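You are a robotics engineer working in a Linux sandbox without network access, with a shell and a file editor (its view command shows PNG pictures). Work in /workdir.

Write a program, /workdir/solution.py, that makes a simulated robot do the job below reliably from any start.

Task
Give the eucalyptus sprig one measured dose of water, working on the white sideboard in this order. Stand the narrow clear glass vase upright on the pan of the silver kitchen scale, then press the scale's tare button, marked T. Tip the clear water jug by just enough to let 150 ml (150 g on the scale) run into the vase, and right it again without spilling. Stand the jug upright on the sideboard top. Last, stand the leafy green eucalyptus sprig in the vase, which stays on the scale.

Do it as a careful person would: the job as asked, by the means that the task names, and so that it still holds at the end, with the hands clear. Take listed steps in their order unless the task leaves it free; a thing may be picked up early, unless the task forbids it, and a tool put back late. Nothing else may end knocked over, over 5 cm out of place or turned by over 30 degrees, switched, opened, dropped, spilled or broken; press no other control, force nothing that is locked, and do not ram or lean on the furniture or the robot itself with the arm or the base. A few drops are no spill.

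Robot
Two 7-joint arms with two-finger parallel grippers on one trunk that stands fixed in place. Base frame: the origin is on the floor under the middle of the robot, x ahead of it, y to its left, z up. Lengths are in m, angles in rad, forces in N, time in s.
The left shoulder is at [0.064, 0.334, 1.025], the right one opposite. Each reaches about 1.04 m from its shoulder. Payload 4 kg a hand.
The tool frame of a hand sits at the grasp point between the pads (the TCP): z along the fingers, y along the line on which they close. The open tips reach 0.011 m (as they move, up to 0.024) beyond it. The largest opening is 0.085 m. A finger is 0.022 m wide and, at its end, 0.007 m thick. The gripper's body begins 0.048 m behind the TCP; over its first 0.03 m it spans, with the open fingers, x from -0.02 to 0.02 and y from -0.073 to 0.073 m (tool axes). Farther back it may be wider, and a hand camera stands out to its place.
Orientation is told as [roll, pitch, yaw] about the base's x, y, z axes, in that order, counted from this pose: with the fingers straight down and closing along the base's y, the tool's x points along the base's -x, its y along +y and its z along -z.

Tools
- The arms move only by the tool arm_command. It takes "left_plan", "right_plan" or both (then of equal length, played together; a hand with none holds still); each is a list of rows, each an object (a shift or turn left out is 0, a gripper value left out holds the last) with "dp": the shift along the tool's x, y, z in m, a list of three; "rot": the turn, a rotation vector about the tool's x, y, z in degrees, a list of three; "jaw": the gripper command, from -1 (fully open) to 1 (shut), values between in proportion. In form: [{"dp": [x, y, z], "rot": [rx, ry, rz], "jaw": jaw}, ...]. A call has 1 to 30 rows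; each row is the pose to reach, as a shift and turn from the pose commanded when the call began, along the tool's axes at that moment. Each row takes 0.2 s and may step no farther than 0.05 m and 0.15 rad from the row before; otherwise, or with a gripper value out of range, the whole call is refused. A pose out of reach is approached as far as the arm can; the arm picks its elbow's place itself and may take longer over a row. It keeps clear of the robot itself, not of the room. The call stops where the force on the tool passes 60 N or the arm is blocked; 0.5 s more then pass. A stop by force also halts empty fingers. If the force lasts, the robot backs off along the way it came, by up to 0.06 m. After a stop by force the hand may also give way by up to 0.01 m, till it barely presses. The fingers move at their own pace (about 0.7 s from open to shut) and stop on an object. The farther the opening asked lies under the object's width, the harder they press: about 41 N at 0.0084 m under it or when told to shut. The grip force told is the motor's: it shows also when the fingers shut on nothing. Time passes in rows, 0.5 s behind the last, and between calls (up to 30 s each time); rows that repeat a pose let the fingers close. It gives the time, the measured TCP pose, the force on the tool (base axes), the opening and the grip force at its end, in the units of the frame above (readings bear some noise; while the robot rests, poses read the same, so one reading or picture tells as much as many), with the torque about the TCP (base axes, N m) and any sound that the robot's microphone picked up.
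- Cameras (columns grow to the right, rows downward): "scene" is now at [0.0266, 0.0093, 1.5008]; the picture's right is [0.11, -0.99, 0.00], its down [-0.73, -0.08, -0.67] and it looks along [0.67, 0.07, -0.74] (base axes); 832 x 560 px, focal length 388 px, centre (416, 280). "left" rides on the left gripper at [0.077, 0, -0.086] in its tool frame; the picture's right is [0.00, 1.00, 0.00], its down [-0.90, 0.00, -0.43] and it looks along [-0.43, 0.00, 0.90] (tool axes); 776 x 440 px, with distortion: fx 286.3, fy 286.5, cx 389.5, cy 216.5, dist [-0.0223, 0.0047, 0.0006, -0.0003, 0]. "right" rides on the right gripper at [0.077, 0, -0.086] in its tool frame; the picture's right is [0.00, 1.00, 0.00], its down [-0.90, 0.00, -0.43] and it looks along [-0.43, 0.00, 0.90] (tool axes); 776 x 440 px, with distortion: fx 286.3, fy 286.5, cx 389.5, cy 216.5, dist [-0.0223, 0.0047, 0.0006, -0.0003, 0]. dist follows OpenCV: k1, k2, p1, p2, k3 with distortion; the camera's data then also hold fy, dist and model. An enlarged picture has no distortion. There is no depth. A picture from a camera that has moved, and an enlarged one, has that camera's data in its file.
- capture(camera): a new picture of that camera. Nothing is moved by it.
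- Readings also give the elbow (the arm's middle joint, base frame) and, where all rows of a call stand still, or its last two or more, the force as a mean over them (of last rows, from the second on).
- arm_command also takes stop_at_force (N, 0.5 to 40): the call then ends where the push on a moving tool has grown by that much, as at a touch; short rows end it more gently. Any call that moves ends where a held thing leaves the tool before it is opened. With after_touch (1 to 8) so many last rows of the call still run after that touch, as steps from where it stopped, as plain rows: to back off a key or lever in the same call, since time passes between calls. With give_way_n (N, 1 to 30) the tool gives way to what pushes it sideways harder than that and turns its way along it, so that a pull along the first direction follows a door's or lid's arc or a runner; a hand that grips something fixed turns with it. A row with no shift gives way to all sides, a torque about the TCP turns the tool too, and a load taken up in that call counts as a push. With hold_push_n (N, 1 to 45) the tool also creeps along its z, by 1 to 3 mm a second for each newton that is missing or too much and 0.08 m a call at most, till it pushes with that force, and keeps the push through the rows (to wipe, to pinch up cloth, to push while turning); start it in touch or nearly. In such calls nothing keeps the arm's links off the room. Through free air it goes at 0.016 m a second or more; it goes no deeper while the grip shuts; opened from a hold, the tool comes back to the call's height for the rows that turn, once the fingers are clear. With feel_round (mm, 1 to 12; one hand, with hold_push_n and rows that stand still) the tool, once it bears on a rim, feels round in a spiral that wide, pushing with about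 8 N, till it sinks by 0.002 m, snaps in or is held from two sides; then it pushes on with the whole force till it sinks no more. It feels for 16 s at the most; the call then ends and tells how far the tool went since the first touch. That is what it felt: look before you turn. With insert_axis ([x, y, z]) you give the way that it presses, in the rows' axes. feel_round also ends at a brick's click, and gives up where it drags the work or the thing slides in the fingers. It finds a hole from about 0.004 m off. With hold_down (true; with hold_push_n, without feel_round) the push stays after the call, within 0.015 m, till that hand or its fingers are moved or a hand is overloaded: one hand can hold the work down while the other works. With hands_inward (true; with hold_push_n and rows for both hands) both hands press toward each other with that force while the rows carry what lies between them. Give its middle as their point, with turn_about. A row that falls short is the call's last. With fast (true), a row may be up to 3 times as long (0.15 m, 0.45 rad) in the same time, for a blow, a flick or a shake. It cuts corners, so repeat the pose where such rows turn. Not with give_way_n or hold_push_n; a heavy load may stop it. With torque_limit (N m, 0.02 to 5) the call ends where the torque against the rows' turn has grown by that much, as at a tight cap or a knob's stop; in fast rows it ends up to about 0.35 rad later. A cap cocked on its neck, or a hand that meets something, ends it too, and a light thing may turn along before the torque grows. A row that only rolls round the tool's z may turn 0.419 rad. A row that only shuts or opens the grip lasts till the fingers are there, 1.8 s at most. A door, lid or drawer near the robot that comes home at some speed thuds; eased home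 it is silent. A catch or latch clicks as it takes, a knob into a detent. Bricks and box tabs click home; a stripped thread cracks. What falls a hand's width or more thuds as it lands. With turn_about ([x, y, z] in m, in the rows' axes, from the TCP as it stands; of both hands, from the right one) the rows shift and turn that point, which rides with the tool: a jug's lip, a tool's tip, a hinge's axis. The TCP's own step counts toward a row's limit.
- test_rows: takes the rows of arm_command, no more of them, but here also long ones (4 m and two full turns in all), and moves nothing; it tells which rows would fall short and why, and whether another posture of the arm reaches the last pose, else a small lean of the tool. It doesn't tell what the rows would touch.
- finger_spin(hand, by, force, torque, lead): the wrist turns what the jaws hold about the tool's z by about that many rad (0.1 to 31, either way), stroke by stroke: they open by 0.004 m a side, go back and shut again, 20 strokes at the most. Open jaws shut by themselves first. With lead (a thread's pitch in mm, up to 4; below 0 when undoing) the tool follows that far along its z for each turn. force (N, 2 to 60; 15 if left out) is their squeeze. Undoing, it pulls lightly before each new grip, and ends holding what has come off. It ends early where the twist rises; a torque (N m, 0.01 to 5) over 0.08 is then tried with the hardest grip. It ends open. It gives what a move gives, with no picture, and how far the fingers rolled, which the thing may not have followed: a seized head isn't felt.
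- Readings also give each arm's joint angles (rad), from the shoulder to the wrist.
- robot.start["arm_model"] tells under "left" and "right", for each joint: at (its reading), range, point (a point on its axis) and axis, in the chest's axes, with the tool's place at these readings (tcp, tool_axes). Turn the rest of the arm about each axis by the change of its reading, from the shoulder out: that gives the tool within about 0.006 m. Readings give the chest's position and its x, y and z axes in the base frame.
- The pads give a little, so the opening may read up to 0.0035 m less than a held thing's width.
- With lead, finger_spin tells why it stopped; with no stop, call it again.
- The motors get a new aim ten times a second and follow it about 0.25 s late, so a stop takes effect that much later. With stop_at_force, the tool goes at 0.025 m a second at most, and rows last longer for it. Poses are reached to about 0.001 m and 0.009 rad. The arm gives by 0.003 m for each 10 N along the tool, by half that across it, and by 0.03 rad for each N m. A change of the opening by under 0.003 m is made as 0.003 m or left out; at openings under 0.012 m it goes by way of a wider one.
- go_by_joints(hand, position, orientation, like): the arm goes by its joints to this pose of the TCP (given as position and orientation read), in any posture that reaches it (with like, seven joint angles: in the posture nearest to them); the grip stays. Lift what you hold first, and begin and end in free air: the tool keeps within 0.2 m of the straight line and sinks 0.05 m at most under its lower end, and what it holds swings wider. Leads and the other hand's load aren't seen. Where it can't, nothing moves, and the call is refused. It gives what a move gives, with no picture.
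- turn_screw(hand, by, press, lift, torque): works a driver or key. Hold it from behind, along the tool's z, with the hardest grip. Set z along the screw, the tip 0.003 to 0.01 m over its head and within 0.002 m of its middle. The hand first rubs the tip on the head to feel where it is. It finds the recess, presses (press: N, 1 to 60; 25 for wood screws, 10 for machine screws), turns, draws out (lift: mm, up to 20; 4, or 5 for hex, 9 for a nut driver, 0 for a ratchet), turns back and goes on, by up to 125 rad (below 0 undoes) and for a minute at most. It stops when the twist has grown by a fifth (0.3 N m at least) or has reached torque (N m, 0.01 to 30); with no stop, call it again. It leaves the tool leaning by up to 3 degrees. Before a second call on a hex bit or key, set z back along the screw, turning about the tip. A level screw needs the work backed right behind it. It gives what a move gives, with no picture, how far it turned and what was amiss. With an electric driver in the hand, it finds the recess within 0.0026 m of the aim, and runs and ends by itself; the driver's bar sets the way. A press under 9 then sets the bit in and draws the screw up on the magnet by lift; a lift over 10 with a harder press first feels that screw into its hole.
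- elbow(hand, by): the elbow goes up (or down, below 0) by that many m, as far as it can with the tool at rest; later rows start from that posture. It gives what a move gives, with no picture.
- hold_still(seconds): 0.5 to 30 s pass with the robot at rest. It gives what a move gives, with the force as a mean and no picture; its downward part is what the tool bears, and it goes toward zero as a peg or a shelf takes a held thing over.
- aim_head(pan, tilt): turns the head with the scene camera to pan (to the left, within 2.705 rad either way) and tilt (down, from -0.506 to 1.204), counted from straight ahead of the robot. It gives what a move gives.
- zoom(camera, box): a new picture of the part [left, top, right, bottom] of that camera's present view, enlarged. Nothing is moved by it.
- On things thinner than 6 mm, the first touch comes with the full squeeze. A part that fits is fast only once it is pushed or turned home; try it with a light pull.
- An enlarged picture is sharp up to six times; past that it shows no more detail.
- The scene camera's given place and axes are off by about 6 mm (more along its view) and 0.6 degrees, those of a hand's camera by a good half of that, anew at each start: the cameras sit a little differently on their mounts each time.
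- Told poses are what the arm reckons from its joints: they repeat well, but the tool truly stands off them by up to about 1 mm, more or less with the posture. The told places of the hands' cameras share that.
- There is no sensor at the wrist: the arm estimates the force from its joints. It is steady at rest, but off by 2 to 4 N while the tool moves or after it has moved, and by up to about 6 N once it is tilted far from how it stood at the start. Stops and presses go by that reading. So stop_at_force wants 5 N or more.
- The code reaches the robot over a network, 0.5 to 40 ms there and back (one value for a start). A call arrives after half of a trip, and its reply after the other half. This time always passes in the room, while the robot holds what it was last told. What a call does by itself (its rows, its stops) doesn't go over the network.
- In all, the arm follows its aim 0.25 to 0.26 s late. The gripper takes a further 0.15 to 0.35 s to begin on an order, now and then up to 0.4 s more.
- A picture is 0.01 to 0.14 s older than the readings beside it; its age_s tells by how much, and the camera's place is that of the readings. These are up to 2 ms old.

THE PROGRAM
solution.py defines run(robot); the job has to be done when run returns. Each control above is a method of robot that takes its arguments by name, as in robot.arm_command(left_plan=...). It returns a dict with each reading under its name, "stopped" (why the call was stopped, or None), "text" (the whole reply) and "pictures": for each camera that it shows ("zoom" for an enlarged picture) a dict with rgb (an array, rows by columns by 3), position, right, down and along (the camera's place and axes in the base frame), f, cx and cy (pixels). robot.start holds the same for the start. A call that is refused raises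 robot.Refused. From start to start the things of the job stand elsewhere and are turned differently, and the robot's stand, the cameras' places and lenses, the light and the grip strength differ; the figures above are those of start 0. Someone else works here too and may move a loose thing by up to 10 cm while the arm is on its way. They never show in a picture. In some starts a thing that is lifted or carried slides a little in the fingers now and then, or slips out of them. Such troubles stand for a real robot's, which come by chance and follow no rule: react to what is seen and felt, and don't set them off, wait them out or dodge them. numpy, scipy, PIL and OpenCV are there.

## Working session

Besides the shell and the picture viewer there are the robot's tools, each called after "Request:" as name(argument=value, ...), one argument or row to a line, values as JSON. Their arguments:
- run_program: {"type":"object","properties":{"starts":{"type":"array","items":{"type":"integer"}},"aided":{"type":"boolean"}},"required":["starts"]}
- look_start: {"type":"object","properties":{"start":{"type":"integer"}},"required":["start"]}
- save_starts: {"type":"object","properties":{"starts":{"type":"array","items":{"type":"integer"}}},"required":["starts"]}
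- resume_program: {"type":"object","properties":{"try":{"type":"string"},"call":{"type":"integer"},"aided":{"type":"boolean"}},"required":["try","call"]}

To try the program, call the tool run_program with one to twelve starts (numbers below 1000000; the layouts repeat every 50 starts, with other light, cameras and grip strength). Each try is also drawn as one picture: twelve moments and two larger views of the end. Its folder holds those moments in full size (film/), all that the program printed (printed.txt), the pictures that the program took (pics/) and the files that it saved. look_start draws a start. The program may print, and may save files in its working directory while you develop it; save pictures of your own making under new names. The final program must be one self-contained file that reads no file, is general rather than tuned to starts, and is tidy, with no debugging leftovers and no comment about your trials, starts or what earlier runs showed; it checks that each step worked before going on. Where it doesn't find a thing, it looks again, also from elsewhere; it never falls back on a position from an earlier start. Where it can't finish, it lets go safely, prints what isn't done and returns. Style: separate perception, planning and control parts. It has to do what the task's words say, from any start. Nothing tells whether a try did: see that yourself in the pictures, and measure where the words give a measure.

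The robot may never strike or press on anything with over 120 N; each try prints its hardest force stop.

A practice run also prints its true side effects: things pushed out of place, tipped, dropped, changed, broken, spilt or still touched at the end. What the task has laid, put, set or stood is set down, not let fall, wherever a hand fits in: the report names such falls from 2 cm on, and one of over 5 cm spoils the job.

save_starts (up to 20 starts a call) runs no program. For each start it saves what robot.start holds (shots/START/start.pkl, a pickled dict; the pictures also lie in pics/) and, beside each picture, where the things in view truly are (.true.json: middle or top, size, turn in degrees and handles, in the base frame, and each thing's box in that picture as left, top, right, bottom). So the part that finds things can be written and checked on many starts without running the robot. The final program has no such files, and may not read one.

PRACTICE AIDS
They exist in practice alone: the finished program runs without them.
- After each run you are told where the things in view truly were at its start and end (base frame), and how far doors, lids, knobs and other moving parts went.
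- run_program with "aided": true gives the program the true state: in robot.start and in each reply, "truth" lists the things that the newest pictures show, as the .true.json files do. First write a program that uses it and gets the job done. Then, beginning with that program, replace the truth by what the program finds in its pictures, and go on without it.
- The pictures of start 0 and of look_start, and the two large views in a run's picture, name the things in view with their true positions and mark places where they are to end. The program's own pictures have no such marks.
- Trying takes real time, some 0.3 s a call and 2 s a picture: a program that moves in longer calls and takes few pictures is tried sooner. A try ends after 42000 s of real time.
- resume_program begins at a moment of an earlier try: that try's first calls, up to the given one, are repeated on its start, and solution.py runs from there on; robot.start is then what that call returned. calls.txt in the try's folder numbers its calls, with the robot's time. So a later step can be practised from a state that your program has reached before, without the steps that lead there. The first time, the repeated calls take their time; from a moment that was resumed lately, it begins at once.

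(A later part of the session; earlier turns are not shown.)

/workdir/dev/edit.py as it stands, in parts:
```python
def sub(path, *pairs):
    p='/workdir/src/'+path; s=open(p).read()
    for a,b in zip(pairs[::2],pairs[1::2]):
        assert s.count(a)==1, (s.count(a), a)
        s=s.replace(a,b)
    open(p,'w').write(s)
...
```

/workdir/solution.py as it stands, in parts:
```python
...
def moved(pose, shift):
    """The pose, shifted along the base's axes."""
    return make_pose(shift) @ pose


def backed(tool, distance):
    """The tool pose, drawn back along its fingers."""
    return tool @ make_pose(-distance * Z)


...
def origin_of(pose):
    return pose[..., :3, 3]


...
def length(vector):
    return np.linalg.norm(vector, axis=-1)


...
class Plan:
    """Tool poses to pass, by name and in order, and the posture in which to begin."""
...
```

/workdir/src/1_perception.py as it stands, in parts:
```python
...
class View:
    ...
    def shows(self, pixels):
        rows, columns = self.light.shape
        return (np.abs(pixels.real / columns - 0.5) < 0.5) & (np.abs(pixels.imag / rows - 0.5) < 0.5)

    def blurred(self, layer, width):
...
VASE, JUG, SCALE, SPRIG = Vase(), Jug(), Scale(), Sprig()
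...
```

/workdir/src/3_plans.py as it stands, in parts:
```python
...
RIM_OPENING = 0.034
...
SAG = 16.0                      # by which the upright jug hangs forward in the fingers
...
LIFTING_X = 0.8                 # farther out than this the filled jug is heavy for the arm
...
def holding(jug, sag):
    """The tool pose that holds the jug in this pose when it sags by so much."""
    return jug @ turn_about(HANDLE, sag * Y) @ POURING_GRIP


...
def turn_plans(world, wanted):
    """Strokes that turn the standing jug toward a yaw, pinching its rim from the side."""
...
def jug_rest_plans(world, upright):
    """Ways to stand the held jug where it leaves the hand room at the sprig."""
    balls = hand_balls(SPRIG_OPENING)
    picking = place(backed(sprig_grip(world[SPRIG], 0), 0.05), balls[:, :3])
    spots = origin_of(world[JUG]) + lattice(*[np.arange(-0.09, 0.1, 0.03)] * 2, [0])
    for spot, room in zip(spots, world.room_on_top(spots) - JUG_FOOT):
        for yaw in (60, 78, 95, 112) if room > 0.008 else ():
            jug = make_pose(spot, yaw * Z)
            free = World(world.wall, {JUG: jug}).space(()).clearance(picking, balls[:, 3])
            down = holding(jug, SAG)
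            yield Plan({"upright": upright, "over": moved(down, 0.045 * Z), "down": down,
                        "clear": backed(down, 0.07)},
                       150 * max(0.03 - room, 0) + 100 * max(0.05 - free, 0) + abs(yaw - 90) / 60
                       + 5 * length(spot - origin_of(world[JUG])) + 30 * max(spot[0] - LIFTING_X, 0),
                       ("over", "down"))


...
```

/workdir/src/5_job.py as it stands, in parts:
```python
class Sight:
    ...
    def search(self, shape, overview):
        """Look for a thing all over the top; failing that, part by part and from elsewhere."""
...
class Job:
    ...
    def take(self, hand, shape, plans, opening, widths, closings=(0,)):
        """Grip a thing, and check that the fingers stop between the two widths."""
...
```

```bash
cd /workdir && cat src/5_job.py
```

```text
class Sight:
    """Keeps the world up to date with the head's camera and those of the hands."""

    def __init__(self, robot, left, right):
        robot.aim_head(pan=0.05, tilt=0.68)
        self.head = Camera(robot, "scene", robot.capture(camera="scene")["pictures"]["scene"])
        self.left, self.right = left.camera, right.camera
        self.world = World(NEAREST_THING, {})

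    def cameras(self, first):
        return dict.fromkeys([first, self.head, self.right, self.left])

    def wide_views(self, *cameras):
        return [camera.look(place(camera.pose, [Z]), 2) for camera in cameras if not camera.dazzled]

    def survey(self, other_views=()):
        """Find everything anew. The hands must be out of the way, with the fingers open."""
        world = self.world
        for camera in (self.left, self.right):
            tool, camera.correction = camera.hand.pose, np.zeros(3)
            view = camera.look(place(tool, box(-0.008 * Z, (0.022, 0.1, 0.04))), 0.012)
            if view:
                camera.correction = find_pads(view, tool)
        views = [*self.wide_views(self.head, self.left, self.right), *other_views]
        if len(views) < 3:
            raise Trouble("the top is seen from too few sides")
        overview = self.head.look(box(AHEAD + 0.05 * Z, (0.3, 1.0, 0.1)), 0)
        world.wall = find_wall([overview] if overview else views)
        self.find_things(overview)
        top = box((world.wall - DEPTH / 2) * X + TOP * Z, (DEPTH - 0.02, 1.4, 0))
        points = find_clutter(views, top)
        known = np.vstack([place(world[SPRIG], LEAVES), origin_of(world[VASE]),
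                           origin_of(world[JUG]), place(world[SCALE], DISPLAY)])
        world.clutter = KDTree(points[KDTree(known[:, :2]).query(points[:, :2])[0] > 0.075])

    def find_things(self, overview):
        """Find the things of the job, and set the head's camera right by those of the hands."""
        eyes = {SCALE: self.right, VASE: self.right, JUG: self.left, SPRIG: self.left}
        offsets = []
        for shape, camera in eyes.items():
            self.world.poses[shape] = self.search(shape, overview)
            rough, fine = (self.glance(shape, eye, 0.04) for eye in (self.head, camera))
            if rough is not None and fine is not None:
                offsets.append(place(fine, shape.mark) - place(rough, shape.mark))
                self.world.poses[shape] = fine
        if offsets:
            self.head.correction += np.mean(offsets, 0) @ self.head.pose[:3, :3]
        for shape, camera in eyes.items():
            self.locate(shape, camera)

    def search(self, shape, overview):
        """Look for a thing all over the top; failing that, part by part and from elsewhere."""
        middle = (self.world.wall - DEPTH / 2 - 0.03) * X + shape.level * Z
        found = overview and shape.find(overview, box(middle, (DEPTH, 1.3, 0)))
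        for camera, y in itertools.product(self.cameras(self.head), (0.0, 0.35, -0.35)):
            if found is None:
                part = box(middle + y * Y, (DEPTH, 0.5, 0))
                view = camera.look(part + shape.mark[2] * Z, 0.05)
                found = view and shape.find(view, part)
        if found is None:
            raise Trouble(f"the {shape.name} is nowhere to be seen")
        return found

    def glance(self, shape, camera, reach):
        """The thing's pose if this camera sees it within reach of where it was, else None."""
        pose = self.world[shape]
        sight_line = origin_of(camera.pose) - place(pose, shape.mark)
        if sight_line[2] < 0.2 * length(sight_line):
            return None
        view = camera.look(place(pose, shape.bounds), reach)
        middle = place(pose, shape.mark) * (X + Y) + shape.level * Z
        if shape is not SCALE and self.world.gap_to_scale(middle[None])[0] == 0:
            middle += (PAN - TOP) * Z
        found = view and shape.find(view, box(middle, 2 * reach * (X + Y)))
        if found is None:
            return None
        most_of_it = place(found, 0.75 * shape.bounds + 0.25 * shape.mark)
        return found if view.shows(view.project(most_of_it)).all() else None

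    def locate(self, shape, camera):
        """Find a thing again; if it is not where it was, go on till two looks agree."""
        for slack in (1, 1, 1, 2, 3, 4):
            for camera, reach in itertools.product(self.cameras(camera), (0.03, 0.14)):
                found = self.glance(shape, camera, reach)
                if found is not None:
                    break
            else:
                break
            before, self.world.poses[shape] = self.world[shape], found
            if near(before, found, 0.003 * slack, 3 * slack):
                return
        raise Trouble(f"the {shape.name} is not to be seen where it was")

    def unmoved(self, shape, camera):
        """Whether some camera shows the thing still where it was."""
        looks = (self.glance(shape, eye, 0.02) for eye in self.cameras(camera))
        return any(pose is not None and near(pose, self.world[shape], 0.01, 7) for pose in looks)

    def refresh(self, shape):
        """Follow a thing if it has been moved; an arm may well hide it."""
        if not self.unmoved(shape, self.head):
            with contextlib.suppress(Trouble):
                self.locate(shape, self.head)

    def check_grip(self, hand):
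        """See how the hand's load sits in its fingers now; tell its pose, or None if unseen."""
        shape, guess = hand.load, hand.pose @ hand.grip
        for camera in (self.right, self.head):
            view = camera.look(place(guess, shape.held_bounds), 0.05)
            found = view and shape.find_held(view, guess)
            if found is not None:
                hand.grip = inverse(hand.pose) @ found
                return found
        return None

    def held(self, hand):
        """The pose of the hand's load, which has to be in sight."""
        found = self.check_grip(hand)
        if found is None:
            raise Trouble(f"the {hand.load.name} is not to be seen in the hand")
        return found

    def weight(self):
        """The grams on the scale's display, or None."""
        for camera in (self.right, self.head):
            scale = self.world[SCALE]
            view = camera.look(place(scale, SCALE.bounds), 0.02)
            grams = view and read_display(view, scale)
            if grams is not None:
                return grams
        return None


# ======================================================================================
# The job
# ======================================================================================

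LIFT = 0.04                     # takes a thing's foot over the scale
STOP_TIME = 0.8                 # s for which the water runs on after the last reading
STREAM_PUSH = 1                 # g that the falling water adds to a reading
GUSH = 20                       # g/s at which the jug is drawn back at once
CLOSE_ENOUGH = 3                # g
TOO_MUCH = 10                   # g


class Job:
    def __init__(self, robot):
        self.robot, self.readings = robot, dict(robot.start)
        self.left, self.right = (Hand(robot, side, self.readings) for side in ("left", "right"))
        self.sight = Sight(robot, self.left, self.right)
        self.world = self.sight.world
        self.pour_yaw = None    # of the jug, while it is lifted for pouring
        self.water = 0          # g in the vase, as last read

    # ---- Moves that the steps share

    def space(self, hand, without=None):
        other = self.right if hand is self.left else self.left
        return self.world.space(other.balls(), without or hand.load)

    def best(self, hand, plans, opening, touched=None):
        return hand.arm.choose(plans, hand.posture, self.space(hand, touched), hand_balls(opening))

    def choose(self, hand, plans, opening, touched=None):
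        plan = self.best(hand, plans, opening, touched)
        if plan is None:
            raise Trouble(f"the {hand.side} arm cannot get at its work")
        return plan

    def park(self, hand):
        hand.swing(REST, self.space(hand))
        hand.set_opening(WIDE)

    def let_go(self, hand):
        """Set down what the hand holds, open it and draw it back."""
        hand.wait(1.0)
        load, (plan, _) = hand.holds() and hand.load, hand.errand
        if load is VASE:
            self.set_vase_down(plan["grip"] @ inverse(VASE_GRIP))
        elif load is JUG and self.pour_yaw is not None:
            self.stand_jug()
        else:
            if load is SPRIG:
                self.lay_sprig_back(plan)
            self.release(hand, backed(hand.pose, 0.07))

    def clear_hands(self):
        for hand in (self.left, self.right):
            if hand.errand:
                self.let_go(hand)
        for hand in (self.left, self.right):
            self.park(hand)

    def look_round(self):
        """Find everything anew; failing that, once more with the hands' cameras elsewhere."""
        self.clear_hands()
        try:
            self.sight.survey()
        except Trouble:
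            views = self.sight.wide_views(self.left.camera, self.right.camera)
            for hand in (self.left, self.right):
                hand.swing(LOOKOUT, self.space(hand))
            self.sight.survey(views)

    def approach(self, hand, shape, plans, opening):
        """Bring the fingers up to a thing, following it if it is moved; tell the plan."""
        hand.set_opening(opening)
        hand_hides_it = False
        for _ in range(5):
            plan, assumed = self.choose(hand, plans(), opening, shape), self.world[shape]
            hand.swing(plan.posture, self.space(hand))
            self.sight.locate(shape, hand.camera)
            if near(assumed, self.world[shape], 0.015, 5):
                plan = plan.following(self.world[shape] @ inverse(assumed))
                hand.errand = plan, opening
                hand.move(plan["before"], speed=0.1)
                if hand_hides_it or self.sight.unmoved(shape, hand.camera):
                    return plan
                hand.move(plan["hover"], speed=0.1)
                hand_hides_it = self.sight.unmoved(shape, hand.camera)
        raise Trouble(f"the {shape.name} does not stay in one place")

    def take(self, hand, shape, plans, opening, widths, closings=(0,)):
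        """Grip a thing, and check that the fingers stop between the two widths."""
        plan = self.approach(hand, shape, plans, opening)
        if hand.feel(plan["grip"], force=10) and not near(hand.pose, plan["grip"], 0.004, 2):
            raise Trouble(f"the fingers met something on their way round the {shape.name}")
        for closed in closings:
            if not hand.holds(force=10):
                hand.set_opening(closed)
        if not (hand.holds() and widths[0] < hand.opening < widths[1]):
            raise Trouble(f"the fingers missed the {shape.name}")
        hand.load, hand.grip = shape, inverse(hand.pose) @ self.world[shape]
        return plan

    def release(self, hand, *away):
        """Open the fingers as wide as they came, and leave by these poses."""
        if hand.load:
            self.world.poses[hand.load] = hand.pose @ hand.grip
        hand.set_opening(hand.errand[1])
        hand.load = hand.errand = self.pour_yaw = None
        hand.move(*away, speed=0.08)

    def carry(self, hand, pose):
        """Take the hand's load to a pose, round whatever stands in the way."""
        balls = np.vstack([hand_balls(hand.opening), hand.load_balls()])
        hand.move(*self.space(hand).way(hand.pose, pose @ inverse(hand.grip), balls),
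                  speed=0.08, turn_speed=15)

    def watch(self):
        """Hold the right hand's camera where it sees the display and the vase's mouth."""
        self.right.set_opening(WIDE)
        plan = self.choose(self.right, watch_plans(self.world), WIDE)
        self.right.swing(plan.posture, self.space(self.right))
        self.check_vase()

    def check_vase(self):
        self.sight.locate(SCALE, self.right.camera)
        self.sight.locate(VASE, self.right.camera)
        if not self.world.vase_on_pan():
            raise Trouble("the vase does not stand on the pan")

    def steady_weight(self):
        """The display's reading once it has settled."""
        last = None
        for _ in range(8):
            self.right.wait(0.8)
            grams = self.sight.weight()
            if None not in (grams, last) and abs(grams - last) <= 1:
                return (grams + last) / 2
            last = grams
        raise Trouble("the display cannot be read")

    # ---- The vase and the tare

    def stand_vase(self):
        hand = self.right
        if self.world.vase_on_pan():
            return
        plan = self.take(hand, VASE, lambda: vase_plans(self.world), WIDE, (0.06, 0.08))
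        hand.grip = inverse(VASE_GRIP)
        vase = plan["down"] @ hand.grip
        hand.move(moved(hand.pose, LIFT * Z), speed=0.06)
        self.sight.refresh(SCALE)
        self.set_vase_down(moved(vase, self.world.pan_spot() - origin_of(vase)))
        self.check_vase()

    def set_vase_down(self, vase):
        """Carry the vase to this pose, and let go once it stands there upright."""
        hand = self.right
        self.sight.check_grip(hand)
        self.carry(hand, moved(vase, (TOP + LIFT - vase[2, 3]) * Z))
        self.sight.check_grip(hand)
        for _ in range(4):
            hand.move(moved(vase, 0.015 * Z) @ inverse(hand.grip), speed=0.05, turn_speed=15)
            hand.lower(LIFT)
            self.sight.check_grip(hand)
            if tilt_of(hand.pose @ hand.grip) < 4:
                break
        self.release(hand, backed(hand.pose, 0.07), moved(backed(hand.pose, 0.13), 0.05 * Z))

    def tare(self):
        hand = self.right
        for force in (7, 12, 22, 40):
            plan = self.approach(hand, SCALE, lambda: tare_plans(self.world), 0)
            hand.move(plan["over"], speed=0.1)
            hand.feel(moved(plan["press"], -(0.006 + 0.0004 * force) * Z), force=force, speed=0.01)
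            hand.move(plan["over"], plan["hover"], speed=0.1)
            hand.errand = None
            if abs(self.steady_weight()) <= 1.5:
                return
        raise Trouble("the display does not go to zero")

    # ---- The jug

    def ready_jug(self):
        """Turn the jug, and slide it nearer if need be, till the arm can lift it and pour."""
        hand, world = self.left, self.world

        def pour_cost(jug):
            plan = self.best(hand, pour_plans(world, jug), HANDLE_OPENING, JUG)
            return plan.cost if plan else np.inf

        for _ in range(7):
            self.sight.locate(JUG, hand.camera)
            spot = np.minimum(origin_of(world[JUG]), (LIFTING_X, np.inf, np.inf))
            costs = {yaw: pour_cost(make_pose(spot, yaw * Z))
                     + abs(wrapped(yaw - yaw_of(world[JUG]))) / 60 for yaw in (70, 85, 100, 115)}
            wanted = min(costs, key=costs.get)
            if pour_cost(world[JUG]) < costs[wanted] + 1.5:
                return
            if (world[JUG][0, 3] > LIFTING_X + 0.035
                    and self.best(hand, slide_plans(world), HANDLE_OPENING, JUG)):
                self.slide_jug()
            else:
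                self.turn_jug(wanted)
        raise Trouble("the jug does not get to where it can be lifted")

    def turn_jug(self, yaw):
        hand = self.left
        plan = self.take(hand, JUG, lambda: turn_plans(self.world, yaw), RIM_OPENING, (0.002, 0.016))
        hand.move(*moved(np.array([plan["grip"], plan["half"], plan["turned"]]), 0.002 * Z),
                  speed=0.05, turn_speed=20)
        self.release(hand, backed(hand.pose, 0.09))

    def slide_jug(self):
        hand = self.left
        plan = self.take(hand, JUG, lambda: slide_plans(self.world), HANDLE_OPENING, (0.011, 0.026))
        hand.move(*moved(np.array([plan["grip"], plan["slid"]]), 0.002 * Z), speed=0.05)
        poses = handle_poses(hand.pose)
        self.release(hand, poses["before"], poses["hover"])

    def lift_jug(self):
        hand, world = self.left, self.world
        plan = self.take(hand, JUG, lambda: pour_plans(world, world[JUG]), HANDLE_OPENING,
                         (0.011, 0.021))
        self.pour_yaw = yaw_of(plan["upright"] @ inverse(holding(np.eye(4), SAG)))
        hand.move(holding(moved(world[JUG], 0.012 * Z), 0.6 * SAG), plan["lifted"],
                  speed=0.03, turn_speed=10)
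        hand.grip = inverse(holding(np.eye(4), SAG))
        self.sight.held(hand)
        hand.move(moved(world[JUG], 0.055 * Z) @ inverse(hand.grip), speed=0.05, turn_speed=10)

    def tip_to(self, tilt):
        """Bring the jug to this tilt, with its lip where it belongs."""
        hand = self.left
        hand.move(pouring(self.world, self.pour_yaw, tilt) @ inverse(hand.grip),
                  speed=0.06, turn_speed=12)

    def tip_by(self, angle, shift=(0, 0, 0)):
        """Turn the jug about its lip at once."""
        hand = self.left
        jug = hand.pose @ hand.grip
        goal = moved(jug @ turn_about(LIP, -angle * Y), shift) @ inverse(hand.grip)
        rows = int(abs(angle) / 3.5) + 1
        if hand.play(inverse(hand.pose) @ blend(hand.pose, goal, np.arange(1, rows + 1) / rows)):
            raise Trouble("the hand was stopped while pouring")

    def let_water_run(self):
        """Tip the jug by what the display shows, till the dose is all but full."""
        hand, times, weights = self.left, [], []
        for _ in range(120):
            weights.append(self.sight.weight())
            times.append(self.readings["time"])
            if weights[-1] is None:
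                return
            flow = (weights[-1] - weights[-3:][0]) / max(times[-1] - times[-3:][0], STEP_TIME)
            missing = DOSE - weights[-1]
            if missing + STREAM_PUSH <= flow * STOP_TIME or not -4 < flow < GUSH:
                return
            step = tilt_step(missing, flow, begun=weights[-1] > weights[0] + 1)
            expected, jug = tipping_of(hand.pose @ hand.grip), self.sight.held(hand)
            tilt = tipping_of(jug)
            if tilt > LAST_TILT + 5:
                raise Trouble("the jug is empty")
            if tilt > expected + 1.5:       # it has slid in the fingers
                step -= tilt - expected
            astray = place(pouring(self.world, self.pour_yaw, tilt), LIP) - place(jug, LIP)
            self.tip_by(step, np.clip(astray, -0.01, 0.01) * (length(astray) > 0.004))

    def pour(self):
        self.park(self.right)
        self.ready_jug()
        self.watch()
        self.water = self.steady_weight()
        if self.water >= DOSE - CLOSE_ENOUGH:
            return
        self.lift_jug()
        self.check_vase()
        self.carry(self.left, pouring(self.world, self.pour_yaw, 0))
        for tilt in (22, 38, 48, POURING_TILT):
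            self.sight.held(self.left)
            self.tip_to(tilt)
        for _ in range(5):
            try:
                self.let_water_run()
            finally:
                self.tip_by(-6)
            self.water = self.steady_weight()
            if self.water >= DOSE - CLOSE_ENOUGH:
                return
        raise Trouble("the dose does not get full")

    def stand_jug(self):
        hand, world = self.left, self.world
        if hand.load is not JUG:
            return
        for tilt in (POURING_TILT - 5, 35, 18, 0):
            if tipping_of(hand.pose @ hand.grip) > tilt + 5:
                self.sight.check_grip(hand)
                self.tip_to(tilt)
        self.sight.check_grip(hand)
        self.sight.refresh(SPRIG)
        plan = self.choose(hand, jug_rest_plans(world, hand.pose), HANDLE_OPENING)
        jug = plan["down"] @ inverse(holding(np.eye(4), SAG))
        self.carry(hand, moved(jug, 0.05 * Z))
        self.sight.check_grip(hand)
        hand.move(moved(jug, 0.015 * Z) @ inverse(hand.grip), speed=0.04, turn_speed=10)
        hand.lower(0.04)
        level = moved(jug @ POURING_GRIP, origin_of(hand.pose) - place(jug, HANDLE))
        poses = handle_poses(level)
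        hand.move(blend(hand.pose, level, [0.7])[0], turn_speed=10)
        hand.grip = inverse(hand.pose) @ jug
        self.release(hand, level, poses["before"], poses["hover"])
        self.sight.locate(JUG, hand.camera)

    # ---- The sprig

    def stand_sprig(self):
        hand, world = self.left, self.world
        self.watch()
        self.water = self.steady_weight()
        plan = self.take(hand, SPRIG, lambda: sprig_plans(world), SPRIG_OPENING,
                         (0.03, 0.048), SPRIG_PINCHES)
        hand.move(plan["lifted"], speed=0.08)
        plan = self.choose(hand, insert_plans(world, hand.grip), SPRIG_OPENING)
        hand.swing(plan.posture, self.space(hand), hand.load_balls())
        over, down = plan["over"] @ hand.grip, plan["down"] @ hand.grip
        self.thread_stem(over)
        hand.feel(down @ inverse(hand.grip), force=7)
        if hand.holds() and not near(hand.pose @ hand.grip, down, 0.02, 10):
            hand.move(over @ inverse(hand.grip), speed=0.05)
            raise Trouble("the sprig met something on its way into the vase")
        self.release(hand, moved(hand.pose, origin_of(plan["clear"]) - origin_of(plan["down"])))
        if self.steady_weight() < self.water + SPRIG_GRAMS / 2:
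            raise Trouble("the scale does not bear the sprig")

    def thread_stem(self, over):
        """Bring the sprig to this pose over the vase, and its stem's end just into the mouth."""
        hand = self.left
        for _ in range(4):
            self.sight.held(hand)
            hand.move(over @ inverse(hand.grip), speed=0.05)
            self.sight.held(hand)
            hand.feel(moved(over, -0.045 * Z) @ inverse(hand.grip), force=7)
            self.sight.check_grip(hand)
            if length(place(hand.pose @ hand.grip, STEM[0]) - self.world.mouth()) < 0.03:
                return
            hand.move(moved(hand.pose, 0.05 * Z), speed=0.05)
        raise Trouble("the stem does not find the vase's mouth")

    def lay_sprig_back(self, plan):
        hand = self.left
        if not near(hand.pose, plan["grip"], 0.15, 5):
            depth = (self.world.mouth() - place(hand.pose @ hand.grip, STEM[0]))[2]
            hand.move(moved(hand.pose, max(depth + 0.04, 0) * Z), speed=0.05)
            hand.swing(plan.posture, self.space(hand), hand.load_balls())
        hand.move(moved(plan["grip"], LIFT * Z), speed=0.08)
        hand.feel(plan["grip"])

    # ---- The whole

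    def attempt(self, step, tries=5):
        """Do a step; after trouble, let go, look round and begin it anew. Tell if it worked."""
        for again in range(tries):
            try:
                if again:
                    self.look_round()
                    self.stand_vase()
                step()
                return True
            except (Trouble, self.robot.Refused) as trouble:
                print(f"Trouble: {trouble}")
        return False

    def do(self):
        """Do the steps in their order, as far as they work; tell what is left undone."""
        steps = {"find the things": self.look_round,
                 "stand the vase on the scale": self.stand_vase,
                 "press the tare button": self.tare,
                 f"pour {DOSE} g of water": self.pour,
                 "stand the jug on the sideboard": self.stand_jug,
                 "stand the sprig in the vase": self.stand_sprig}
        undone = list(itertools.dropwhile(lambda name: self.attempt(steps[name]), steps))
        if self.water > DOSE + TOO_MUCH:
            undone.append(f"stop the water at {DOSE} g")
        if not any(self.attempt(self.clear_hands, tries=1) for _ in range(3)):
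            undone.append("take the hands away")
        return undone


def run(robot):
    job = Job(robot)
    undone = job.do()
    print(f"The vase holds {job.water:.0f} g of water.")
    print(f"Not done: {'; '.join(undone)}." if undone else "The job is done.")
```

```bash
cd /workdir && cat dev/show.py; cat dev/build.sh; ls dev; ls runs | tr '\n' ' ' | head -c 3000; echo; awk 'length>100{print FILENAME": "FNR": "length}' src/*.py
```

```text
import sys,re
# usage: show.py run from_regex [to_regex] [thing]  -> compact log
run=sys.argv[1]; a=sys.argv[2]; b=sys.argv[3] if len(sys.argv)>3 else '$^'; thing=sys.argv[4] if len(sys.argv)>4 else None
on=False; out=[]
for l in open(f'/workdir/runs/{run}/log.txt'):
    l=l.rstrip()
    if not on and re.search(a,l): on=True
    elif on and re.search(b,l): break
    if not on or ' zoom ' in l: continue
    if l.startswith('      '):
        if thing:
            m=re.search(thing+r' (\[.*?\] y\S+ t\S+)',l)
            if m: out[-1]+='  T:'+m.group(1).replace('0.','.').replace(', ',' ')
        continue
    l=re.sub(r'q=\[.*?\] (\[.*?\])?','',l); l=re.sub(r'real .*','',l); l=l.replace('arm_command ','').replace("_plan'",'').replace("'",'').replace('; the commanded pose is now the measured one','').replace('the force on the tool changed by as much as was asked','touch')
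    out.append(re.sub(r' +',' ',re.sub(r'\b0\.','.',l)).replace(', ',' '))
print('\n'.join(out))
cd /workdir; if [ "$1" = final ]; then cat src/[0-9]*.py | grep -v "self.rating = rating" > solution.py; else cat src/[0-9]*.py dev/wrap.py dev/trace.py > solution.py; fi; python3 -c "import runpy; runpy.run_path('solution.py')"; wc -l solution.py
base.py
build.sh
collect.py
data.py
edit.py
fitpour.py
font.py
ik.py
mk_font.py
mont.py
pourlog.py
ratings.py
rect.py
resume.py
show.py
simpour.py
sprigs.py
sum.py
t1.py
t_find.py
t_plan.py
t_read.py
t_w.py
tagged.py
trace.py
v
wrap.py
xbuild.sh
003_start1 004_start1 005_start21 006_start21 007_start12 007_start15 007_start21 007_start56 007_start6 007_start71 008_start21 009_start12 009_start15 010_start15 010_start28 010_start3 010_start56 011_start1 011_start26 012_start0 012_start9 013_start51 013_start52 013_start53 013_start54 013_start55 013_start56 013_start57 013_start58 013_start60 013_start61 013_start62 013_start63 014_start58 015_start21 016_start1 016_start21 016_start3 017_start1 017_start21 017_start3 018_start1 019_start1 020_start21 021_start1 021_start21 021_start3 021_start6 022_start1 022_start21 022_start3 023_start1 023_start21 024_start1 024_start21 025_start0 025_start2 025_start4 025_start5 025_start6 025_start7 026_start10 026_start11 026_start12 026_start13 026_start14 026_start6 026_start8 026_start9 028_start14 028_start15 028_start16 028_start17 028_start18 028_start19 029_start14 029_start15 029_start18 029_start20 029_start22 029_start23 029_start24 029_start25 030_start22 031_start9 032_start1 032_start15 032_start22 032_start26 032_start27 032_start28 032_start29 032_start3 
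src/1_perception.py: 29: 101
src/3_plans.py: 202: 101
src/5_job.py: 341: 101
```

```bash
cd /workdir && cat > dev/moves.py <<'E'
import sys,re,glob,numpy as np
for f in sorted(glob.glob(f'/workdir/runs/{sys.argv[1]}/log.txt')):
    last={}; call=None; prev=None
    for l in open(f):
        if re.match(r'\s*\d+ t=',l): call=l.strip()
        elif l.startswith('      ') and call:
            for th in ('vase','jug','sprig','scale'):
                m=re.search(th+r' (\[.*?\]) y(\S+) t(\S+)',l)
                if m:
                    p=np.array(eval(m.group(1)))
                    g=re.search(r' g=(\S+)',call); 
                    if th in last and np.linalg.norm((p-last[th])[:2])>0.008 and abs(p[2]-last[th][2])<0.003 and (not g or float(g.group(1))<1):
                        c=re.sub(r'F=.*','',call)
                        print(f.split('/')[-2],th,np.round(1000*(p-last[th])),p,c[:130])
                    last[th]=p
E
python3 dev/moves.py '02[5-9]*' | cut -c1-190 | head -60; python3 dev/moves.py '03*' | cut -c1-190 | head -40
```

```text
025_start0 vase [-8. 66.  0.] [ 0.726 -0.283  0.9  ] 28 t=29.7 go_by_joints {'hand': 'right'} p=[0.6382, -0.3304, 1.0116] q=[0.01, 0.38, -0.17, 2.26, -0.54, -0.7, 0.34] [-0.02, 0.38, 
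025_start2 vase [ 77. -39.   0.] [ 0.732 -0.297  0.9  ] 29 t=30.9 go_by_joints {'hand': 'right'} p=[0.563, -0.2221, 1.011] q=[0.32, 0.44, -0.5, 2.23, -1.33, -1.15, 0.61] [0.28, 0.45, -0.
025_start4 vase [91. 18.  0.] [ 0.773 -0.222  0.9  ] 29 t=32.8 go_by_joints {'hand': 'right'} p=[0.5897, -0.2045, 1.011] q=[0.67, 0.44, -0.02, 2.14, -1.36, -0.93, 0.61] [0.67, 0.43, -
025_start6 sprig [-2. 41.  0.] [0.797 0.477 0.828] 315 t=245.7 go_by_joints {'hand': 'left'} p=[0.8141, 0.433, 0.9636] q=[0.23, 1.0, 1.06, 0.94, -1.04, 1.15, 0.51] [0.24, 1.02, 1.14
026_start6 vase [ 56. -57.   0.] [ 0.781 -0.252  0.9  ] 31 t=32.6 go_by_joints {'hand': 'right'} p=[0.6363, -0.1602, 1.0113] q=[0.71, 0.53, 0.02, 1.94, -1.45, -0.9, 0.75] [0.73, 0.53, 0.
028_start14 vase [77. 20.  0.] [ 0.723 -0.185  0.9  ] 98 t=84.3 go_by_joints {'hand': 'right'} p=[0.553, -0.1695, 1.0114] q=[0.86, 0.43, 0.03, 2.15, -1.5, -0.99, 0.62] [0.86, 0.43, 0.0
028_start17 vase [-2. 59.  0.] [ 0.775 -0.154  0.9  ] 30 t=31.1 go_by_joints {'hand': 'right'} p=[0.6865, -0.1774, 1.0114] q=[0.57, 0.58, -0.04, 1.83, -1.41, -0.86, 0.81] [0.56, 0.58, 
029_start20 sprig [-14. -42.   0.] [0.812 0.356 0.828] 302 t=262.5 arm_command {'left_plan': 7} p=[0.7406, 0.3825, 0.8933] q=[0.07, 1.09, 0.59, 0.61, 2.62, -1.53, -0.01]  w=0.0639 g=0.1
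029_start20 sprig [ -9. -29.   0.] [0.803 0.327 0.828] 306 t=265.0 arm_command {'left_plan': 7} p=[0.7402, 0.3819, 0.973] q=[-0.01, 1.11, 0.6, 0.25, 2.6, -1.82, -0.11]  w=0.0639 g=0.1 
032_start1 sprig [-8. -2. -1.] [ 0.755 -0.009  0.985] 327 t=296.8 arm_command {'left_plan': 1} p=[0.7451, -0.0046, 1.0718] q=[-0.11, 1.11, -1.13, 1.8, -0.2, -1.18, 0.96]  w=0.064 g=0.0
032_start27 sprig [-7. -4. -2.] [ 0.756 -0.001  0.984] 334 t=303.8 arm_command {'left_plan': 1} p=[0.7444, 0.0039, 1.0761] q=[-0.14, 1.12, -1.15, 1.82, -0.17, -1.18, 0.96]  w=0.0636 g=0
032_start28 sprig [  1. -13.   0.] [0.774 0.222 0.828] 363 t=304.1 arm_command {'left_plan': 7} p=[0.6865, 0.2169, 0.8934] q=[0.42, 0.96, 0.62, 0.93, 2.64, -1.38, -0.18]  w=0.0641 g=0.0
032_start28 sprig [  4. -65.   0.] [0.778 0.157 0.828] 365 t=307.3 arm_command {'left_plan': 12, 'stop_at_force': 10} p=[0.6858, 0.2181, 0.8438] q=[0.41, 1.0, 0.58, 1.0, 2.64, -1.27, -0
```

```bash
cd /workdir && cat dev/edit.py && python3 - <<'E'
exec(open('dev/edit.py').read())
sub('src/1_perception.py','''        return (np.abs(pixels.real / columns - 0.5) < 0.5) & (np.abs(pixels.imag / rows - 0.5) < 0.5)
''','''        across, down = pixels.real / columns, pixels.imag / rows
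        return (np.abs(across - 0.5) < 0.5) & (np.abs(down - 0.5) < 0.5)
''')
sub('src/3_plans.py','''            down = holding(jug, SAG)
            yield Plan({"upright": upright, "over": moved(down, 0.045 * Z), "down": down,
                        "clear": backed(down, 0.07)},
                       150 * max(0.03 - room, 0) + 100 * max(0.05 - free, 0) + abs(yaw - 90) / 60
                       + 5 * length(spot - origin_of(world[JUG])) + 30 * max(spot[0] - LIFTING_X, 0),
                       ("over", "down"))
''','''            down = holding(jug, SAG)
            cost = (150 * max(0.03 - room, 0) + 100 * max(0.05 - free, 0) + abs(yaw - 90) / 60
                    + 5 * length(spot - origin_of(world[JUG])) + 30 * max(spot[0] - LIFTING_X, 0))
            yield Plan({"upright": upright, "over": moved(down, 0.045 * Z), "down": down,
                        "clear": backed(down, 0.07)}, cost, ("over", "down"))
''')
sub('src/5_job.py','''        plan = self.take(hand, JUG, lambda: turn_plans(self.world, yaw), RIM_OPENING, (0.002, 0.016))
''','''        plan = self.take(hand, JUG, lambda: turn_plans(self.world, yaw), RIM_OPENING,
                         (0.002, 0.016))
''')
E
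sh dev/build.sh final; python3 - <<'E'
import re,collections
s=open('/workdir/solution.py').read()
names=re.findall(r'^([A-Z_]+) *=',s,re.M)+re.findall(r'def (\w+)',s)
for n in names:
    c=len(re.findall(r'\b'+n+r'\b',s))
    if c<2: print('unused',n)
E
python3 -m pyflakes solution.py 2>&1 | head; sh dev/build.sh
```

```text
def sub(path, *pairs):
    p='/workdir/src/'+path; s=open(p).read()
    for a,b in zip(pairs[::2],pairs[1::2]):
        assert s.count(a)==1, (s.count(a), a)
        s=s.replace(a,b)
    open(p,'w').write(s)
def block(path, start, end, new):
    """replace from start marker up to (not incl.) end marker"""
    p='/workdir/src/'+path; s=open(p).read()
    assert s.count(start)==1,(s.count(start),start)
    i=s.index(start); j=len(s) if end is None else s.index(end,i+len(start))
    open(p,'w').write(s[:i]+new+s[j:])
1686 solution.py
unused run
python3.13: No module named pyflakes
1753 solution.pyTraceback (most recent call last):
  File "<stdin>", line 2, in <module>
  File "<string>", line 2, in sub
FileNotFoundError: [Errno 2] No such file or directory: '/workdir/src/src/1_perception.py'
```

```bash
cd /workdir && python3 - <<'E'
exec(open('dev/edit.py').read())
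sub('1_perception.py','''        return (np.abs(pixels.real / columns - 0.5) < 0.5) & (np.abs(pixels.imag / rows - 0.5) < 0.5)
''','''        across, down = pixels.real / columns, pixels.imag / rows
        return (np.abs(across - 0.5) < 0.5) & (np.abs(down - 0.5) < 0.5)
''')
sub('3_plans.py','''            down = holding(jug, SAG)
            yield Plan({"upright": upright, "over": moved(down, 0.045 * Z), "down": down,
                        "clear": backed(down, 0.07)},
                       150 * max(0.03 - room, 0) + 100 * max(0.05 - free, 0) + abs(yaw - 90) / 60
                       + 5 * length(spot - origin_of(world[JUG])) + 30 * max(spot[0] - LIFTING_X, 0),
                       ("over", "down"))
''','''            down = holding(jug, SAG)
            cost = (150 * max(0.03 - room, 0) + 100 * max(0.05 - free, 0) + abs(yaw - 90) / 60
                    + 5 * length(spot - origin_of(world[JUG])) + 30 * max(spot[0] - LIFTING_X, 0))
            yield Plan({"upright": upright, "over": moved(down, 0.045 * Z), "down": down,
                        "clear": backed(down, 0.07)}, cost, ("over", "down"))
''')
sub('5_job.py','''        plan = self.take(hand, JUG, lambda: turn_plans(self.world, yaw), RIM_OPENING, (0.002, 0.016))
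''','''        plan = self.take(hand, JUG, lambda: turn_plans(self.world, yaw), RIM_OPENING,
                         (0.002, 0.016))
''')
E
awk 'length>100{print FILENAME": "FNR": "length}' src/*.py; sh dev/build.sh; timeout 500 python3 dev/t_plan.py 1 | tail -15
```

```text
1754 solution.py
1 jug [0.84 0.2 ] -80 vase:1.2 tare:0.9 watch:0.7 turn20 turn85 pour:1.3 rest:0.9 [0.81 0.23] 95 sprig:0.6 lean0 insert:1.1 3s
```

```bash
cd /workdir && wc -l solution.py && tail -5 solution.py && ls runs | tail -3 && cat dev/wrap.py dev/trace.py
```

```text
1754 solution.py
    wrap(Sight,'weight',lambda s:tag('weight'),lambda r,s:W(f'  > weight {r} t={robot.st["time"]}'))
    wrap(Sight,'survey',lambda s,*a:tag('survey'),lambda r,s,*a:W(f'  > survey wall {s.world.wall:.3f} '+' '.join(str((c.correction*1000).round(1)) for c in (s.head,s.left,s.right))))
    wrap(Job,'best',None,lambda r,s,*a,**k:W(f'  > plan {r and (list(r.poses)[-2:],round(float(r.cost),1),r.posture.round(2).tolist())}'))
    wrap(Job,'tip_by',lambda s,a,sh=0:W(f'  > tip_by {a:.2f} {np.round(sh,3)}'))
    _run(robot)
032_start28
032_start29
032_start3
# ---- dev only
import pickle as _pk, time as _tm, json as _js
class Rec:
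    def __init__(s, robot):
        s._r=robot; s.start=dict(robot.start); s.Refused=robot.Refused; s.n=0; s.st=dict(robot.start); s.log=open('log.txt','w'); s.tag=''
        if 'arm_model' not in s.start: s.start['arm_model']=_pk.load(open('/workdir/shots/0/start.pkl','rb'))['arm_model']
        s.truth={}
    def __getattr__(s,name):
        def call(**kw):
            t=_tm.time()
            try: d=getattr(s._r,name)(**kw)
            except s.Refused as e:
                s.log.write(f'REFUSED {name} {e} {str(kw)[:300]}\n'); s.log.flush(); raise
            s.n+=1; s.st.update(d)
            for th in d.get('truth') or []: s.truth[th['name']]=th
            if d.get('pictures'):
                p=dict(list(d['pictures'].values())[0]); p.pop('rgb')
                _pk.dump({'pic':p,'camera':kw.get('camera'),'kind':name,'truth':dict(s.truth),'tag':s.tag,'st':{k:v for k,v in s.st.items() if k not in('pictures','text','truth','arm_model')}},open('m%03d.pkl'%(s.n+1),'wb'))
                s.log.write(f"{s.n} {name} {kw} {s.tag} real {_tm.time()-t:.1f}\n")
            else:
                h='right' if 'right_plan' in kw or kw.get('hand')=='right' else 'left'
                o={k:(len(v) if k.endswith('plan') else v) for k,v in kw.items() if k not in('position','orientation','like')}
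                like=np.round(kw['like'],2).tolist() if 'like' in kw else ''
                s.log.write(f"{s.n} t={d['time']} {name} {o} p={d[h+'_position']} q={np.round(d[h+'_joint angles'],2).tolist()} {like} w={d[h+'_gripper_width']} g={d[h+'_gripper_force']} F={d[h+'_force']} {[l for l in d['text'].split(chr(10)) if 'heard' in l] or ''} {d['stopped'] or ''} real {_tm.time()-t:.1f}\n")
                if s.truth: s.log.write('      '+' | '.join(f"{n.split()[-1]} {s.truth[n]['centre']} y{s.truth[n]['yaw']} t{s.truth[n]['tilt']}" for n in ('glass vase','water jug','eucalyptus sprig') if n in s.truth)+'\n')
            s.log.flush()
            return d
        return call
def true_pose(T,what):
    if what=='vase': t=T['glass vase']; return make_pose(np.array(t['centre'])-.08*Z)
    if what=='scale': t=T['kitchen scale pan']; return make_pose(t['top'],(t['yaw']+90)*Z)
    if what=='jug': t=T['water jug']; return make_pose(np.array(t['centre'])-.105*Z-.0235*toward(t['yaw']),t['yaw']*Z)
    if what=='sprig': t=T['eucalyptus sprig']; return make_pose(np.array(t['centre'])-.001*Z,t['yaw']*Z)@make_pose((.0624,.006,0),12*Z)@make_pose((.026,.002,0))
# ---- dev only
_run=run
def _f(p): return 'None' if p is None else f"{(origin_of(p)*1000).round().astype(int).tolist()} y{heading_of(p[:3,0]):.0f} t{tilt_of(p):.1f}"
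def run(robot):
    robot=Rec(robot); W=lambda t:(robot.log.write(t+'\n'),robot.log.flush())
    def wrap(cls,name,before=None,after=None):
        f=getattr(cls,name)
        def g(self,*a,**k):
            if before: before(self,*a,**k)
            try: r=f(self,*a,**k)
            except Exception as e:
                if not hasattr(e,'seen'): W(f'!! {name}: {e!r}')
                e.seen=1; raise
            if after: after(r,self,*a,**k)
            return r
        setattr(cls,name,g)
    tag=lambda t:setattr(robot,'tag',t)
    for n in ('look_round stand_vase tare ready_jug turn_jug slide_jug lift_jug let_water_run pour stand_jug stand_sprig watch let_go').split():
        if hasattr(Job,n): wrap(Job,n,(lambda n:lambda s,*a,**k:W(f'## {n} call {robot.n}'))(n))
    wrap(Sight,'glance',lambda s,sh,c,r:tag(sh.name),lambda r,s,sh,c,re:W(f'  > glance {sh.name} {c.name} {re} {_f(r)} r={getattr(sh,"rating",0):.2f}'))
    def cg(r,s,h):
        if r is None: return W(f'  > held {h.load.name} None r={getattr(h.load,"rating",0):.2f}')
        x=f' lip-mouth {((place(r,LIP)-s.world.mouth())*1000).round()} tip {tipping_of(r):.1f} inhand {(place(POURING_GRIP@h.grip,HANDLE)*1000-HANDLE*1000).round()} {turn_of(POURING_GRIP@h.grip).round(1)}' if h.load is JUG else f' end-mouth {((place(r,STEM[0])-s.world.mouth())*1000).round()} inhand {(origin_of(h.grip)*1000).round()} {(place(h.grip,STEM[0])*1000).round()}' if h.load is SPRIG else f' inhand {(origin_of(h.grip)*1000).round()}'
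        W(f'  > held {h.load.name} {_f(r)} r={getattr(h.load,"rating",0):.2f}'+x)
    wrap(Sight,'check_grip',lambda s,h:tag('held'),cg)
    wrap(Sight,'weight',lambda s:tag('weight'),lambda r,s:W(f'  > weight {r} t={robot.st["time"]}'))
    wrap(Sight,'survey',lambda s,*a:tag('survey'),lambda r,s,*a:W(f'  > survey wall {s.world.wall:.3f} '+' '.join(str((c.correction*1000).round(1)) for c in (s.head,s.left,s.right))))
    wrap(Job,'best',None,lambda r,s,*a,**k:W(f'  > plan {r and (list(r.poses)[-2:],round(float(r.cost),1),r.posture.round(2).tolist())}'))
    wrap(Job,'tip_by',lambda s,a,sh=0:W(f'  > tip_by {a:.2f} {np.round(sh,3)}'))
    _run(robot)
```

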